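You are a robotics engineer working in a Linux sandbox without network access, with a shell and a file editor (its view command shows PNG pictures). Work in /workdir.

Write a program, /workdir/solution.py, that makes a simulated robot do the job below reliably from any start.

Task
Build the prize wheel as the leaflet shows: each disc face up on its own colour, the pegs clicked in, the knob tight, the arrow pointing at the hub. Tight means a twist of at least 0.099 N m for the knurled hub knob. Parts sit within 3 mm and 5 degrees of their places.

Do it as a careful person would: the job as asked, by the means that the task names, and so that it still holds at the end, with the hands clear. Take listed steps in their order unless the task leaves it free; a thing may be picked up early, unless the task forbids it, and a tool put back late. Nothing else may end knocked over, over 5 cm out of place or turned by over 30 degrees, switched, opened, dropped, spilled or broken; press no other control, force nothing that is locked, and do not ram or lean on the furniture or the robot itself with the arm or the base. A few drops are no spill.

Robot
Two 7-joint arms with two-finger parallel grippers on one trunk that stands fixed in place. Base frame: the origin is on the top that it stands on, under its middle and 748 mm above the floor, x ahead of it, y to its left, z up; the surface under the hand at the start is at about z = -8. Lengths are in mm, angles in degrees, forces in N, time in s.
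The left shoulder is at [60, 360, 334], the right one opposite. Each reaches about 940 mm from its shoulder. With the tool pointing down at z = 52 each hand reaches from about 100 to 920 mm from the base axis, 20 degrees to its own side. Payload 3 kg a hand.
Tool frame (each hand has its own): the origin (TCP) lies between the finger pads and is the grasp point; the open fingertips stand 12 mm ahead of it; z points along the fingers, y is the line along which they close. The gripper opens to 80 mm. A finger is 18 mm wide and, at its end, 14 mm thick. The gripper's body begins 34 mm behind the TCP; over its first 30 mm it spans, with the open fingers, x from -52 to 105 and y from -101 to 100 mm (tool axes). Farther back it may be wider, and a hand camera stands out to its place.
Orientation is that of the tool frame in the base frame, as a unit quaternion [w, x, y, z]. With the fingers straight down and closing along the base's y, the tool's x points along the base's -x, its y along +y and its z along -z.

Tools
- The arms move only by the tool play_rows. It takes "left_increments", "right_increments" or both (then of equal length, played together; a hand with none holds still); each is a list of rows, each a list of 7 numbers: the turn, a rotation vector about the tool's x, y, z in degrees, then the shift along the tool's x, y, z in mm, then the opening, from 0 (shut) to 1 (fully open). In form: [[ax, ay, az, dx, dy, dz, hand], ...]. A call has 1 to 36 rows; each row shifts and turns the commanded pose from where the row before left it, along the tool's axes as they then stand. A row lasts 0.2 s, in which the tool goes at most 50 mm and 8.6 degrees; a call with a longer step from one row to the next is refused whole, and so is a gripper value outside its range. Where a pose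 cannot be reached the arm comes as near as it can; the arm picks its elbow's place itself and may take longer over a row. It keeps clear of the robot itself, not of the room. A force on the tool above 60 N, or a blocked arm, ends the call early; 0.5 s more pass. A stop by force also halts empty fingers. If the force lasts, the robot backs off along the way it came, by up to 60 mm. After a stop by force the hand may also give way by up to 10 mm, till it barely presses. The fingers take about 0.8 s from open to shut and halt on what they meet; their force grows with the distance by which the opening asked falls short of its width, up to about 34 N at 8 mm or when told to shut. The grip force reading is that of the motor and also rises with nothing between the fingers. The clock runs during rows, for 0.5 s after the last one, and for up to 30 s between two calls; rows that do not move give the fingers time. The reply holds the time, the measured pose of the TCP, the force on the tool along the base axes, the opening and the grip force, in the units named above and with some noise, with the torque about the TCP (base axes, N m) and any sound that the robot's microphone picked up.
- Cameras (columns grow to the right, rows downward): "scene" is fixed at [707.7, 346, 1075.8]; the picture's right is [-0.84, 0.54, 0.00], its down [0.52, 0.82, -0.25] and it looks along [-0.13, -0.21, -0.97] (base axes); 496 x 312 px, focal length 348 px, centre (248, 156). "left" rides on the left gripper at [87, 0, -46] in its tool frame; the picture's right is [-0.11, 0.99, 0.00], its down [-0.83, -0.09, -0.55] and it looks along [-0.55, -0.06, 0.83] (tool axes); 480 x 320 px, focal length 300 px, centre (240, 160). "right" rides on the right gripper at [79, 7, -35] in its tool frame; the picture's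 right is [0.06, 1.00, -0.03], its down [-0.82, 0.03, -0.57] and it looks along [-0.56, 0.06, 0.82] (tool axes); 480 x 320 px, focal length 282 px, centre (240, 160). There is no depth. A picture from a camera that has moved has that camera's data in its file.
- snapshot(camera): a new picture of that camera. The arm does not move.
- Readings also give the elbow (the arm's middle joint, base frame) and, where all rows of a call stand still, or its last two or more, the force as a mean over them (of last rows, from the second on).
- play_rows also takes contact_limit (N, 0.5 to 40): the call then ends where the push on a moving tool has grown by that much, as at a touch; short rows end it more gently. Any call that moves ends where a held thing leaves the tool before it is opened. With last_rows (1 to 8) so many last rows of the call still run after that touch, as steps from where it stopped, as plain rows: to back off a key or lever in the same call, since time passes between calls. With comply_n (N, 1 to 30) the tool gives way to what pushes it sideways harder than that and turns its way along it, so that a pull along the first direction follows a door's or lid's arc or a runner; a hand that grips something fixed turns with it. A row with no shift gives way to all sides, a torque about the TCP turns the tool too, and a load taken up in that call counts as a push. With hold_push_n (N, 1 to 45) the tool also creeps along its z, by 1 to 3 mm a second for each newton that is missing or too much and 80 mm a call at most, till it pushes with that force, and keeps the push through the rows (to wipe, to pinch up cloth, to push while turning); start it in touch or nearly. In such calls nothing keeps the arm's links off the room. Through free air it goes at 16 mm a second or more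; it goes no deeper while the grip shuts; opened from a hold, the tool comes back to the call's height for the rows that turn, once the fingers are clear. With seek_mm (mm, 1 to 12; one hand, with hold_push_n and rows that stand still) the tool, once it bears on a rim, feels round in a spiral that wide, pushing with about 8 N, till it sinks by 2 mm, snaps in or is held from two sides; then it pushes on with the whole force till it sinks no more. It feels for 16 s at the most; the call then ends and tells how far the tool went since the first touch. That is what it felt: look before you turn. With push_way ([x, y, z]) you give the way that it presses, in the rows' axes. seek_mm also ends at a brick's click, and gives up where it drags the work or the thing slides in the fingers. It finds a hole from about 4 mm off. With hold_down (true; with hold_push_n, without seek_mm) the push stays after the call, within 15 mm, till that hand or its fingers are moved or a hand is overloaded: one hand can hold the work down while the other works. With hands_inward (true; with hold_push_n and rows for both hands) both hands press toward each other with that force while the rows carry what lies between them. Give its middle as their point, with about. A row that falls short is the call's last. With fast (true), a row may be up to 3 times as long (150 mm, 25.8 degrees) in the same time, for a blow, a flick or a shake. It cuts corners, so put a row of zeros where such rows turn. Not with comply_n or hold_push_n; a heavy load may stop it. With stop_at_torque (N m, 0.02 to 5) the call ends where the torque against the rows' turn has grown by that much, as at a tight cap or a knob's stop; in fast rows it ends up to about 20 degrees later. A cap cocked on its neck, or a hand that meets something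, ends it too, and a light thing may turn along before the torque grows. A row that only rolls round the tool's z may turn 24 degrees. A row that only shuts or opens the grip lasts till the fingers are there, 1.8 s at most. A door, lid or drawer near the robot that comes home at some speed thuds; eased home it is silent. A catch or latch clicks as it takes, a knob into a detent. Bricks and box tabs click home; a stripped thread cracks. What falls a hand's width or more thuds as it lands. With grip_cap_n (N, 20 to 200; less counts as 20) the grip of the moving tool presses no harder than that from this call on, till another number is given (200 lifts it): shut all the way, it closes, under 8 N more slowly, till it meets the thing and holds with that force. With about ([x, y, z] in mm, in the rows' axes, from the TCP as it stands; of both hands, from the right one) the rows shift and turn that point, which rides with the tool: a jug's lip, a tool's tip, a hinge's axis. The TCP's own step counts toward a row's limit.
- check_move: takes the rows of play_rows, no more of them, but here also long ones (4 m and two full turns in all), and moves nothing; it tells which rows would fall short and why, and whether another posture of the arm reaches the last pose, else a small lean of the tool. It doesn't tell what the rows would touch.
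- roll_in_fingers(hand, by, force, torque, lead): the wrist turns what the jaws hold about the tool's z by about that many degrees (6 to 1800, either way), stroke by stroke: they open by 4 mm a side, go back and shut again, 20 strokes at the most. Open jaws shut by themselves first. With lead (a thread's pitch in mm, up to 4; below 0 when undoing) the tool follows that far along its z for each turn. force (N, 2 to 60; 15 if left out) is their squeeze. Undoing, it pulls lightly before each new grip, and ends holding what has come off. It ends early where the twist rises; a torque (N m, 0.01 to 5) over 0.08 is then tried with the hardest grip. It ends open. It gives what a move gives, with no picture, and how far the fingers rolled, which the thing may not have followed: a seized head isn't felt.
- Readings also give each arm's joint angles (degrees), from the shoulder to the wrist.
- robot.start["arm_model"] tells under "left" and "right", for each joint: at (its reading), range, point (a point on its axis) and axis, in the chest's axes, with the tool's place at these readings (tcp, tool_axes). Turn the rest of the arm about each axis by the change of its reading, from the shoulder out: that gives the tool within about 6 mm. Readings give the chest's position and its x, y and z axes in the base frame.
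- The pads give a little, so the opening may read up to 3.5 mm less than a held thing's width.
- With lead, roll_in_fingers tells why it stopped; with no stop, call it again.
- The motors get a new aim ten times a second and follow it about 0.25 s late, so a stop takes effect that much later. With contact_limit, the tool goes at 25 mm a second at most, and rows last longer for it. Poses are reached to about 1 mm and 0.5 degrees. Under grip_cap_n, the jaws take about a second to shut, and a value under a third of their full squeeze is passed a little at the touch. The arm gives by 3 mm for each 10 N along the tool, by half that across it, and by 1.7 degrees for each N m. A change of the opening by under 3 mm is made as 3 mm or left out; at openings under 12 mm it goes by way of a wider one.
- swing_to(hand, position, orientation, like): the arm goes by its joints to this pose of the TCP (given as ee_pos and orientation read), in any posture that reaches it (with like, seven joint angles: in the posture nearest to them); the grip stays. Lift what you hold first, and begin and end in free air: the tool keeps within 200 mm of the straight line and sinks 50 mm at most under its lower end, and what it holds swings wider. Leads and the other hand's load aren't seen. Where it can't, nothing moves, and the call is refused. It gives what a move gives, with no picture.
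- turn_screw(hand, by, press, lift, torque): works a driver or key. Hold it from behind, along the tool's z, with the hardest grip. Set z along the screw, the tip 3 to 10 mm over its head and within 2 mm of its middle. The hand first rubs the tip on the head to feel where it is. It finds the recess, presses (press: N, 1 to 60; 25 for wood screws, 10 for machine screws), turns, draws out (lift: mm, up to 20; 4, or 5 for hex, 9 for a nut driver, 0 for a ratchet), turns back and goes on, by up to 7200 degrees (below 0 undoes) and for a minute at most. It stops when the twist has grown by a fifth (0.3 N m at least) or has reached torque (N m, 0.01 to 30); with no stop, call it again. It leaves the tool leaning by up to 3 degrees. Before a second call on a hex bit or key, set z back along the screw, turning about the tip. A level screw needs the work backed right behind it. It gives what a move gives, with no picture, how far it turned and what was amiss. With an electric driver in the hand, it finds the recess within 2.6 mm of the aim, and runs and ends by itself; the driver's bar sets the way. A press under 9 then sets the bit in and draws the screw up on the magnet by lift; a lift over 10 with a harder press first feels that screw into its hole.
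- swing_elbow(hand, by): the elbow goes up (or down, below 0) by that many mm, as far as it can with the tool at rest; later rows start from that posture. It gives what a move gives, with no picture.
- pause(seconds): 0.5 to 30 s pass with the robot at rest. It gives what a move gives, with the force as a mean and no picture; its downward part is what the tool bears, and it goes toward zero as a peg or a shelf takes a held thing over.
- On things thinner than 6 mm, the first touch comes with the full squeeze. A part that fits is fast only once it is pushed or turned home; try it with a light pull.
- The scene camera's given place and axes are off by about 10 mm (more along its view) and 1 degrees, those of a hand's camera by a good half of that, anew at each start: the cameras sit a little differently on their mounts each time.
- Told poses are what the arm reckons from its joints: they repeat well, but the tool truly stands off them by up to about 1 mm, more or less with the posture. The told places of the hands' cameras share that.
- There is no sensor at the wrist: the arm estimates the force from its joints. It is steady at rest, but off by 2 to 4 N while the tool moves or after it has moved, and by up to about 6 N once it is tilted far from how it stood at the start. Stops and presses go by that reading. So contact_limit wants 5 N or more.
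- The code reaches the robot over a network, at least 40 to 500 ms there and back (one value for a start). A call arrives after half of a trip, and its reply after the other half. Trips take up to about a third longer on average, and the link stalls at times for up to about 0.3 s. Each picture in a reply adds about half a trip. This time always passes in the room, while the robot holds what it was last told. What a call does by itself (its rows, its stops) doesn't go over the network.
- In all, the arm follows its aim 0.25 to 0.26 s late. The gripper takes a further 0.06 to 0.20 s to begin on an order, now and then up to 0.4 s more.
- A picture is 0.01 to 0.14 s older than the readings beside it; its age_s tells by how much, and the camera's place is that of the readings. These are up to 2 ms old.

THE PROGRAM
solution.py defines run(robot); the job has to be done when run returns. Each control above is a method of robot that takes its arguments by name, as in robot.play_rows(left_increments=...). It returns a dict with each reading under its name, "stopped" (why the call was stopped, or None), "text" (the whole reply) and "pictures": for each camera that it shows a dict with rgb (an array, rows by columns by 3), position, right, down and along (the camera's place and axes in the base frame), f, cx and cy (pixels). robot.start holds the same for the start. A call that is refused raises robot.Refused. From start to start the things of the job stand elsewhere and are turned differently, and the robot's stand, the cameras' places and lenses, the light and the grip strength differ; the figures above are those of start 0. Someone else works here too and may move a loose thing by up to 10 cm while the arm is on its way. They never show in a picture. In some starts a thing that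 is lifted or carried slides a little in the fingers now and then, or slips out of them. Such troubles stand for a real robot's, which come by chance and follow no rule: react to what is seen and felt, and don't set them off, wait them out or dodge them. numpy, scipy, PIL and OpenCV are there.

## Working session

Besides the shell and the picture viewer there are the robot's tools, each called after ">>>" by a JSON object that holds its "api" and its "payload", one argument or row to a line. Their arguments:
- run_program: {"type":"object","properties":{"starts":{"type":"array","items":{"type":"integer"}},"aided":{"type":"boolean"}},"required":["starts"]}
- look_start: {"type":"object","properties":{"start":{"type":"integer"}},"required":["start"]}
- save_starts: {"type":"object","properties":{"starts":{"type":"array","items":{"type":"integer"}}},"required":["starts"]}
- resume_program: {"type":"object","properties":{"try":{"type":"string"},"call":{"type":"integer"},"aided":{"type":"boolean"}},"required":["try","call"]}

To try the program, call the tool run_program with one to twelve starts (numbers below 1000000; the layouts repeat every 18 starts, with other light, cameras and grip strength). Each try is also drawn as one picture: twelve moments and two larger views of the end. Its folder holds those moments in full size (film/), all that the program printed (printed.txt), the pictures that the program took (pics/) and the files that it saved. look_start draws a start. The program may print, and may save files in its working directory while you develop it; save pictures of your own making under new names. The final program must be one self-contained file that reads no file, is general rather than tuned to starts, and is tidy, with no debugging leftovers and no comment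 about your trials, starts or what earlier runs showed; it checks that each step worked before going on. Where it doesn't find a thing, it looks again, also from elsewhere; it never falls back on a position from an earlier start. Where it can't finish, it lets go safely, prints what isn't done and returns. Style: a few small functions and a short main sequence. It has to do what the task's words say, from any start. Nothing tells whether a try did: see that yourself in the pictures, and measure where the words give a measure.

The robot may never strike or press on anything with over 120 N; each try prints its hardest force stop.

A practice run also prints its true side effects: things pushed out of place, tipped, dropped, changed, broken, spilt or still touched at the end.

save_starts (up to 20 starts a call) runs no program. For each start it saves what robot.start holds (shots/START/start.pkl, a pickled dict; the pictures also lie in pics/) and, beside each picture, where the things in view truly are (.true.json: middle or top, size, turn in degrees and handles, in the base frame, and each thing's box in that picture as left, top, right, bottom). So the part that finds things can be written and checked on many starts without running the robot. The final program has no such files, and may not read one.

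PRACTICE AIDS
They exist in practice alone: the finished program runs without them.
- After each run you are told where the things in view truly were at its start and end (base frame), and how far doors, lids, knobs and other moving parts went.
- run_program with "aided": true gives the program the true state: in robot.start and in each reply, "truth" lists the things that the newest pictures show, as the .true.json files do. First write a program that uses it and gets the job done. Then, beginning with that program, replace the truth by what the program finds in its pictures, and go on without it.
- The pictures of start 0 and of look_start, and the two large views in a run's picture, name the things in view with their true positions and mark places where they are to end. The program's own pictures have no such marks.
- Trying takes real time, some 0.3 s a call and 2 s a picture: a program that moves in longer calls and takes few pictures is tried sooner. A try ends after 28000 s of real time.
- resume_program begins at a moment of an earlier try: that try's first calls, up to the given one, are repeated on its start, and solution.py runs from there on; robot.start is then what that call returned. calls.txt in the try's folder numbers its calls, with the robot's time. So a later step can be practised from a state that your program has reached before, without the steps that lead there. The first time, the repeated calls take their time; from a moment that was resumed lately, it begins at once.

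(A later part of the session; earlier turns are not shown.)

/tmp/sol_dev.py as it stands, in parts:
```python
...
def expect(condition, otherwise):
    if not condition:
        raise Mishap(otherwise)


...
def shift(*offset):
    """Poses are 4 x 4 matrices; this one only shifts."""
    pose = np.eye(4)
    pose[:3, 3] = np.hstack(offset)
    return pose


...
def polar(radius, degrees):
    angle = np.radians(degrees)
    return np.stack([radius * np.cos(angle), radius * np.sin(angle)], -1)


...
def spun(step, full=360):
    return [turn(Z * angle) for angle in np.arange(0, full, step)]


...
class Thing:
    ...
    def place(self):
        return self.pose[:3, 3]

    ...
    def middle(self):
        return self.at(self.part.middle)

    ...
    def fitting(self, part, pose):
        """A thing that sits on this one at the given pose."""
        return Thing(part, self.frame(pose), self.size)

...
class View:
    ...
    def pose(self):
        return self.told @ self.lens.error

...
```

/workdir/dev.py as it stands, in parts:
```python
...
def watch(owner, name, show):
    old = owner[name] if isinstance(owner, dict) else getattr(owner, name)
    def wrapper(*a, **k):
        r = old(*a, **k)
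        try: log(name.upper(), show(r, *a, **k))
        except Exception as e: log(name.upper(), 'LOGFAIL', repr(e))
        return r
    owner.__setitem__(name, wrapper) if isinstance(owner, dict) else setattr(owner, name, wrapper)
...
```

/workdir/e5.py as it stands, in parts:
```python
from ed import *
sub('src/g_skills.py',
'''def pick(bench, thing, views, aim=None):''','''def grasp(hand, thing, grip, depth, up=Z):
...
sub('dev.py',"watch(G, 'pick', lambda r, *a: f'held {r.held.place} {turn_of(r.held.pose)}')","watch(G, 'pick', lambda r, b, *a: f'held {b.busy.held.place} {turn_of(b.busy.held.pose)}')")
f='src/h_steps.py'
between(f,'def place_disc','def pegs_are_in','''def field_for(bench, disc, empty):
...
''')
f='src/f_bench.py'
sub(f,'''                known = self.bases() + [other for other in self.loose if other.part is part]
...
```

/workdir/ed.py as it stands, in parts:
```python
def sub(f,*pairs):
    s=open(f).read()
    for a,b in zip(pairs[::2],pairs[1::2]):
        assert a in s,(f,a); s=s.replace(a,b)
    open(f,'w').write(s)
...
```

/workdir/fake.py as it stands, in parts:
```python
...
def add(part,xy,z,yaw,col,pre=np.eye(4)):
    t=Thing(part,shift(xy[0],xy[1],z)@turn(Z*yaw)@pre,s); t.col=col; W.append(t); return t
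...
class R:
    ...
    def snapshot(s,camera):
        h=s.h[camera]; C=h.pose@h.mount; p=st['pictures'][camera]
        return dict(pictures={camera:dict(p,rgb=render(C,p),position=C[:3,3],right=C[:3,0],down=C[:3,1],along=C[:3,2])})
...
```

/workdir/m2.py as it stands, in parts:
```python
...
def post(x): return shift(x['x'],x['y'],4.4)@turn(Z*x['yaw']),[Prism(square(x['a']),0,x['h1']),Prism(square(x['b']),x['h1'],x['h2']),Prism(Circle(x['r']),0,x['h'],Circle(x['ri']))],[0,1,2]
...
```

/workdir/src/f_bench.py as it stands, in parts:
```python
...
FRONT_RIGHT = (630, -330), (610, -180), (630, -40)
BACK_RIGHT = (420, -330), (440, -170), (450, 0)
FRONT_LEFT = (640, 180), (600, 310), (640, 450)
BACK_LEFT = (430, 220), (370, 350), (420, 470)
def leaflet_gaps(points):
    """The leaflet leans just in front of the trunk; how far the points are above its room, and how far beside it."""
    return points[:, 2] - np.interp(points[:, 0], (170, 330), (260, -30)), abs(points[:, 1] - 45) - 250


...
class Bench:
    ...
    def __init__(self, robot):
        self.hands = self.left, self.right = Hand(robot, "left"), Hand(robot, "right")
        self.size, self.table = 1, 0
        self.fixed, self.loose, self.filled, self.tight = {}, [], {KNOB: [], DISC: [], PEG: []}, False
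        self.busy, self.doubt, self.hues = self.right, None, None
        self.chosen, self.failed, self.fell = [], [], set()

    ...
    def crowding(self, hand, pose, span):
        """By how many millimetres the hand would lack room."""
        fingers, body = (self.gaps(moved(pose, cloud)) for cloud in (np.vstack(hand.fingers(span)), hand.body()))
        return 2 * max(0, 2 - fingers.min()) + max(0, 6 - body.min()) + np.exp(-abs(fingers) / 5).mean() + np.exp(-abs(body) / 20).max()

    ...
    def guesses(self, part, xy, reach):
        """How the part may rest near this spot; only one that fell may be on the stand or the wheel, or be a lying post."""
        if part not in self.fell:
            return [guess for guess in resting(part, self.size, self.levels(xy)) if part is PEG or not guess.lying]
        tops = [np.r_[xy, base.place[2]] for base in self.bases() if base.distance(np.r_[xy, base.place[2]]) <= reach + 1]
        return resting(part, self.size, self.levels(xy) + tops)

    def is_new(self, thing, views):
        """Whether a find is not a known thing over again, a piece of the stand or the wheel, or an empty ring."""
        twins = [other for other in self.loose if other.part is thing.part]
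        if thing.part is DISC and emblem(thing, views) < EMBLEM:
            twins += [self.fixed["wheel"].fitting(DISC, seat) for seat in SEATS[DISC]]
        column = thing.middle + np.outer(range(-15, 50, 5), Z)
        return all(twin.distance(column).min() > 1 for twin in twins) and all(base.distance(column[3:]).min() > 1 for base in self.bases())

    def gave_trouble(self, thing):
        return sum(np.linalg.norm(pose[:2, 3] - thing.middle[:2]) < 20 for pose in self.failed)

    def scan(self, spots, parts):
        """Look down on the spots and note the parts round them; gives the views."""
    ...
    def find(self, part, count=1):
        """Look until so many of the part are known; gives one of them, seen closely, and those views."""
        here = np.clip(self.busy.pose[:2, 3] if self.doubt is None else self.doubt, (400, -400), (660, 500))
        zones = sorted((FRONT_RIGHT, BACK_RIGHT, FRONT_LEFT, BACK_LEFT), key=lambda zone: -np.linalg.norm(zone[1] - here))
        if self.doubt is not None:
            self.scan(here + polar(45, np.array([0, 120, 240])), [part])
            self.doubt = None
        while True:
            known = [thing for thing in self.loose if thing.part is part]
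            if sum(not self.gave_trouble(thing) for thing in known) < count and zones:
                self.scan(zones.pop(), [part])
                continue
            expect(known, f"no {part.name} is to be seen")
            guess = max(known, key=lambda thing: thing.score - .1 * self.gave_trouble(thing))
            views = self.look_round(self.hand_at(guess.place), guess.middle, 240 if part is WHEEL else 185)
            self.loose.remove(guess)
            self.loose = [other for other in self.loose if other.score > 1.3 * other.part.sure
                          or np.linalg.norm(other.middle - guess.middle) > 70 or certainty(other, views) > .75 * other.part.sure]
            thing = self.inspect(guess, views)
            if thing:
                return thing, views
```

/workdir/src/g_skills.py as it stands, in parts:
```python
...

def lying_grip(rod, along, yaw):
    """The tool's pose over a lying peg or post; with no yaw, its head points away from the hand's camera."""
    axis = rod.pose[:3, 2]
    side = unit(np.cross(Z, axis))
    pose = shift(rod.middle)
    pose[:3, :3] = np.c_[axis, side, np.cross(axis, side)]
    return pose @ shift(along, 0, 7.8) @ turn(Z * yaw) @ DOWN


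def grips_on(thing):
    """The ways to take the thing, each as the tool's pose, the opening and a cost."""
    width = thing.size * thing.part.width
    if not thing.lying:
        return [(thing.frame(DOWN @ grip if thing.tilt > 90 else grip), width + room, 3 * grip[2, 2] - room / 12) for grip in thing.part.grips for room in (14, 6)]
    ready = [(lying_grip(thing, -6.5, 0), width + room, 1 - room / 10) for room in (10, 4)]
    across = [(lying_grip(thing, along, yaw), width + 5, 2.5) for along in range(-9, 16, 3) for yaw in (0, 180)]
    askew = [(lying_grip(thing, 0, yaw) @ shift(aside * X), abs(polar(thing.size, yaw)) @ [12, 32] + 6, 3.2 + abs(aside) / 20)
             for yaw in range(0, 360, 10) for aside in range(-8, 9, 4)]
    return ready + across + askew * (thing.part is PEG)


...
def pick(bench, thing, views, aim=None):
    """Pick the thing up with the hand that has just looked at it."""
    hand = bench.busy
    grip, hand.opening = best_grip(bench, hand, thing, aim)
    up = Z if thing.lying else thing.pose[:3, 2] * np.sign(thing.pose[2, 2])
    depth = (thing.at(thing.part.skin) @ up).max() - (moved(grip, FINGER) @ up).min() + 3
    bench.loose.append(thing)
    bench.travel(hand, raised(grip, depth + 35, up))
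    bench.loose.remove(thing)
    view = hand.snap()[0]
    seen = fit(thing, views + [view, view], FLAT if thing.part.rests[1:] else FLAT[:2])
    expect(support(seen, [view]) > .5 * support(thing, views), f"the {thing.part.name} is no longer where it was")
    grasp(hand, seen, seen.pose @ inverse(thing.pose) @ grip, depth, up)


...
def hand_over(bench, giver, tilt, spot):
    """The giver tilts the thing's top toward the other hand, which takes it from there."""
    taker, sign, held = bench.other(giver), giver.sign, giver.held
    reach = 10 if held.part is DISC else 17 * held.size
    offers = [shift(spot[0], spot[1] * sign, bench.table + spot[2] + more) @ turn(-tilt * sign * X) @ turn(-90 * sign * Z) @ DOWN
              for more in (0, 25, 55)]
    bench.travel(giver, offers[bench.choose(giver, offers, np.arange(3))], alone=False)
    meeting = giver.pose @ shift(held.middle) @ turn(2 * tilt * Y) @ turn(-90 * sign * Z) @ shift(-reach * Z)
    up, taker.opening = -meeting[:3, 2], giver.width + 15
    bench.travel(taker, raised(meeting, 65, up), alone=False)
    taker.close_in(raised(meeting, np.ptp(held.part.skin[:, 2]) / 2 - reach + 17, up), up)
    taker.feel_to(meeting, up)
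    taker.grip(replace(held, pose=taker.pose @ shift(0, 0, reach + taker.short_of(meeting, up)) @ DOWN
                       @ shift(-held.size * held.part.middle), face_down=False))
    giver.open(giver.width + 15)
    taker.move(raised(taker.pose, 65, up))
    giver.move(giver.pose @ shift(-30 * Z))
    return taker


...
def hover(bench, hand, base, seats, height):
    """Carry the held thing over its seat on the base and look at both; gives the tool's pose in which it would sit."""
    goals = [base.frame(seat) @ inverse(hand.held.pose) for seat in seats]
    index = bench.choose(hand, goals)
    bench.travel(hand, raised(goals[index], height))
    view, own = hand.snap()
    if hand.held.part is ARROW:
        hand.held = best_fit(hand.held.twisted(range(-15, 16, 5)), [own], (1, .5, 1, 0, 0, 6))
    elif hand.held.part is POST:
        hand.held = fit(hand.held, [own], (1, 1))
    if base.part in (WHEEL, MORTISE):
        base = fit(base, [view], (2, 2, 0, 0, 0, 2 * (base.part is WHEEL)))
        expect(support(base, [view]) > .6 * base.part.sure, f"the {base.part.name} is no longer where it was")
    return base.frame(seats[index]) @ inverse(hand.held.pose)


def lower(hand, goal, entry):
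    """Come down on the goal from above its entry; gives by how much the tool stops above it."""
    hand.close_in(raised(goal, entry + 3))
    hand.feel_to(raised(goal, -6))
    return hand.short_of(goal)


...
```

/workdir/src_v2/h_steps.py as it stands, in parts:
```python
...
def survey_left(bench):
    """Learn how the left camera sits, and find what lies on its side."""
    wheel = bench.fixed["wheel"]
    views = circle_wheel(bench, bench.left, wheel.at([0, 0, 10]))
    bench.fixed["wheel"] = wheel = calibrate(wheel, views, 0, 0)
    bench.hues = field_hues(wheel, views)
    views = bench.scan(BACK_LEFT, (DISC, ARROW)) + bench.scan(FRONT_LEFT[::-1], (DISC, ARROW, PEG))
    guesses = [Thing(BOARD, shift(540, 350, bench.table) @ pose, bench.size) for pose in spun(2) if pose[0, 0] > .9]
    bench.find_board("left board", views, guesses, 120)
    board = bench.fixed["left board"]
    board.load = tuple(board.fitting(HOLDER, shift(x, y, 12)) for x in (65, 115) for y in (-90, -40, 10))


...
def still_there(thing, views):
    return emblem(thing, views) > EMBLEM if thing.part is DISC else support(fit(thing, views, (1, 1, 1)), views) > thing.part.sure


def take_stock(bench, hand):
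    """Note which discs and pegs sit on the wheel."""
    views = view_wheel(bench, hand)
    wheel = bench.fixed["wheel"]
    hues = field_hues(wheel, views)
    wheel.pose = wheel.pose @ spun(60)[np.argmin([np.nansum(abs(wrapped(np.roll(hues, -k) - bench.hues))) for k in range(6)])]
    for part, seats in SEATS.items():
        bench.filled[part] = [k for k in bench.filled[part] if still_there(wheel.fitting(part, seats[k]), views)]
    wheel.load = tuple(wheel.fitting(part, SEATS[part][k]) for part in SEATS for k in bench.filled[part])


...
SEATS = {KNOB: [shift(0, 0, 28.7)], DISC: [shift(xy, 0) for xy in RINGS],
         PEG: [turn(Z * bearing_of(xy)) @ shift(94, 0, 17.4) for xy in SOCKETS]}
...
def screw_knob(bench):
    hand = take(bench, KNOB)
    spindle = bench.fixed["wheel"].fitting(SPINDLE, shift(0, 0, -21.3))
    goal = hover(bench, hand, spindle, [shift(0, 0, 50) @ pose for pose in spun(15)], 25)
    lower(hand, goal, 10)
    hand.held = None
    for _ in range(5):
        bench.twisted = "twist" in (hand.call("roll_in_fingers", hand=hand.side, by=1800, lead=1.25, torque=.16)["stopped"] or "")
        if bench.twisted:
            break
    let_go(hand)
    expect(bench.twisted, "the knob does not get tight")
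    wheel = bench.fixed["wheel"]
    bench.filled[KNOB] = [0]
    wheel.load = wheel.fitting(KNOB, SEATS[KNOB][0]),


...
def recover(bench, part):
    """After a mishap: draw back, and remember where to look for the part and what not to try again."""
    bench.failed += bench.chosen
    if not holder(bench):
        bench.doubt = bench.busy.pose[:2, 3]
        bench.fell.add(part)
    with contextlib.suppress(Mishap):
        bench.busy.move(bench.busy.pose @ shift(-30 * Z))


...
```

```bash
cd /workdir && rm -rf src_v3 && cp -r src src_v3 && cat ed.py && cat > e6.py <<'E'
from ed import *
sub('src/g_skills.py', "    ready = [(lying_grip(thing, -6.5, 0), width + room, 1 - room / 10) for room in (10, 4)]",
 "    ready = [(lying_grip(thing, 17 * thing.size - ABREAST, 0), width + room, 1 - room / 10) for room in (10, 4)]")
sub('src/g_skills.py', "    reach = 10 if held.part is DISC else 17 * held.size", "    reach = 10 if held.part is DISC else ABREAST + held.middle[0]")
sub('src/g_skills.py', "def lying_grip(rod, along, yaw):", "ABREAST = 9 + 3 + FINGERTIP  # how near one hand's grasp point may come to the other's, from the side\n\n\ndef lying_grip(rod, along, yaw):")
sub('src/g_skills.py', """    up = Z if thing.lying""", """    expect(bench.crowding(hand, grip, hand.opening) < 25, f"the hand has no room to take the {thing.part.name}")
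    up = Z if thing.lying""")
sub('src/g_skills.py', "    if base.part in (WHEEL, MORTISE):", "    if base.part is not POST and hand.held.part is not WHEEL:")
sub('src/f_bench.py', '''"""Whether a find is not a known thing over again, a piece of the stand or the wheel, or an empty ring."""
''', '''"""Whether a find is not a picture in the leaflet, a known thing over again, an empty ring, or a piece of the stand or the wheel."""
        if np.max(leaflet_gaps(thing.middle[None])) < -10:
            return False
''')
sub('src/f_bench.py', '''        here = np.clip(self.busy.pose[:2, 3] if self.doubt is None else self.doubt, (400, -400), (660, 500))
        zones = sorted((FRONT_RIGHT, BACK_RIGHT, FRONT_LEFT, BACK_LEFT), key=lambda zone: -np.linalg.norm(zone[1] - here))
        if self.doubt is not None:
            self.scan(here + polar(45, np.array([0, 120, 240])), [part])
            self.doubt = None
        while True:
            known = [thing for thing in self.loose if thing.part is part]
            if sum(not self.gave_trouble(thing) for thing in known) < count and zones:
                self.scan(zones.pop(), [part])
''', '''        here = np.clip(self.fixed["stand"].place[:2] if self.doubt is None else self.doubt, (400, -400), (660, 500))
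        zones = [FRONT_RIGHT, BACK_RIGHT] + [FRONT_LEFT, BACK_LEFT] * (self.hues is not None)
        zones = sorted(zones, key=lambda zone: -np.linalg.norm(zone[1] - here)) + [here + polar(45, np.array([0, 120, 240]))]
        while True:
            known = [thing for thing in self.loose if thing.part is part]
            if self.doubt is not None or zones and sum(not self.gave_trouble(thing) for thing in known) < count:
                self.doubt = None
                self.missed.add(part)
                self.scan(zones.pop(), [part])
''')
sub('src/f_bench.py', "self.chosen, self.failed, self.fell =", "self.chosen, self.failed, self.missed =")
sub('src/f_bench.py', '''only one that fell may be on the stand or the wheel, or be a lying post."""
        if part not in self.fell:''', '''only one that went missing may be on the stand or the wheel, or be a lying post."""
        if part not in self.missed:''')
sub('src/h_steps.py', "        bench.fell.add(part)\n", "")
sub('src/h_steps.py', "if still_there(wheel.fitting(part, seats[k]), views)]", "if hand.held or still_there(wheel.fitting(part, seats[k]), views)]")
sub('src/h_steps.py', '''    spindle = bench.fixed["wheel"].fitting(SPINDLE, shift(0, 0, -21.3))
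    goal = hover(bench, hand, spindle, [shift(0, 0, 50) @ pose for pose in spun(15)], 25)
    lower(hand, goal, 10)
''', '''    wheel = bench.fixed["wheel"]
    lower(hand, hover(bench, hand, wheel, [SEATS[KNOB][0] @ pose for pose in spun(15)], 25), 10)
''')
sub('src/h_steps.py', '''    expect(bench.tight, "the knob does not get tight")
    wheel = bench.fixed["wheel"]
''', '''    expect(bench.tight, "the knob does not get tight")
''')
sub('dev.py', "'fell')", "'missed')")
E
./py e6.py && grep -n "fell" src/*.py fake.py dev.py | cut -c1-120; cat > ex/scene.py <<'E'
watch(G, 'hover', lambda r, b, h, *a, **k: h.robot.snapshot(camera='scene') and '')
watch(G, 'view_fixture', lambda r, b, h, n: h.robot.snapshot(camera='scene') and '')
E
python3 build.py limit=125 extra=ex/scene.py
```

```text
def sub(f,*pairs):
    s=open(f).read()
    for a,b in zip(pairs[::2],pairs[1::2]):
        assert a in s,(f,a); s=s.replace(a,b)
    open(f,'w').write(s)
def between(f,a,b,new):
    s=open(f).read(); i=s.index(a); j=s.index(b,i+1) if b else len(s); open(f,'w').write(s[:i]+new+s[j:])
src/e_hand.py:117:        expect(difference(self.pose, path[-1]) < 20, reply["stopped"] or "the arm fell short")
src/h_steps.py:185:    expect(height > -4, "the peg fell out of its socket")
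1549 lines
```

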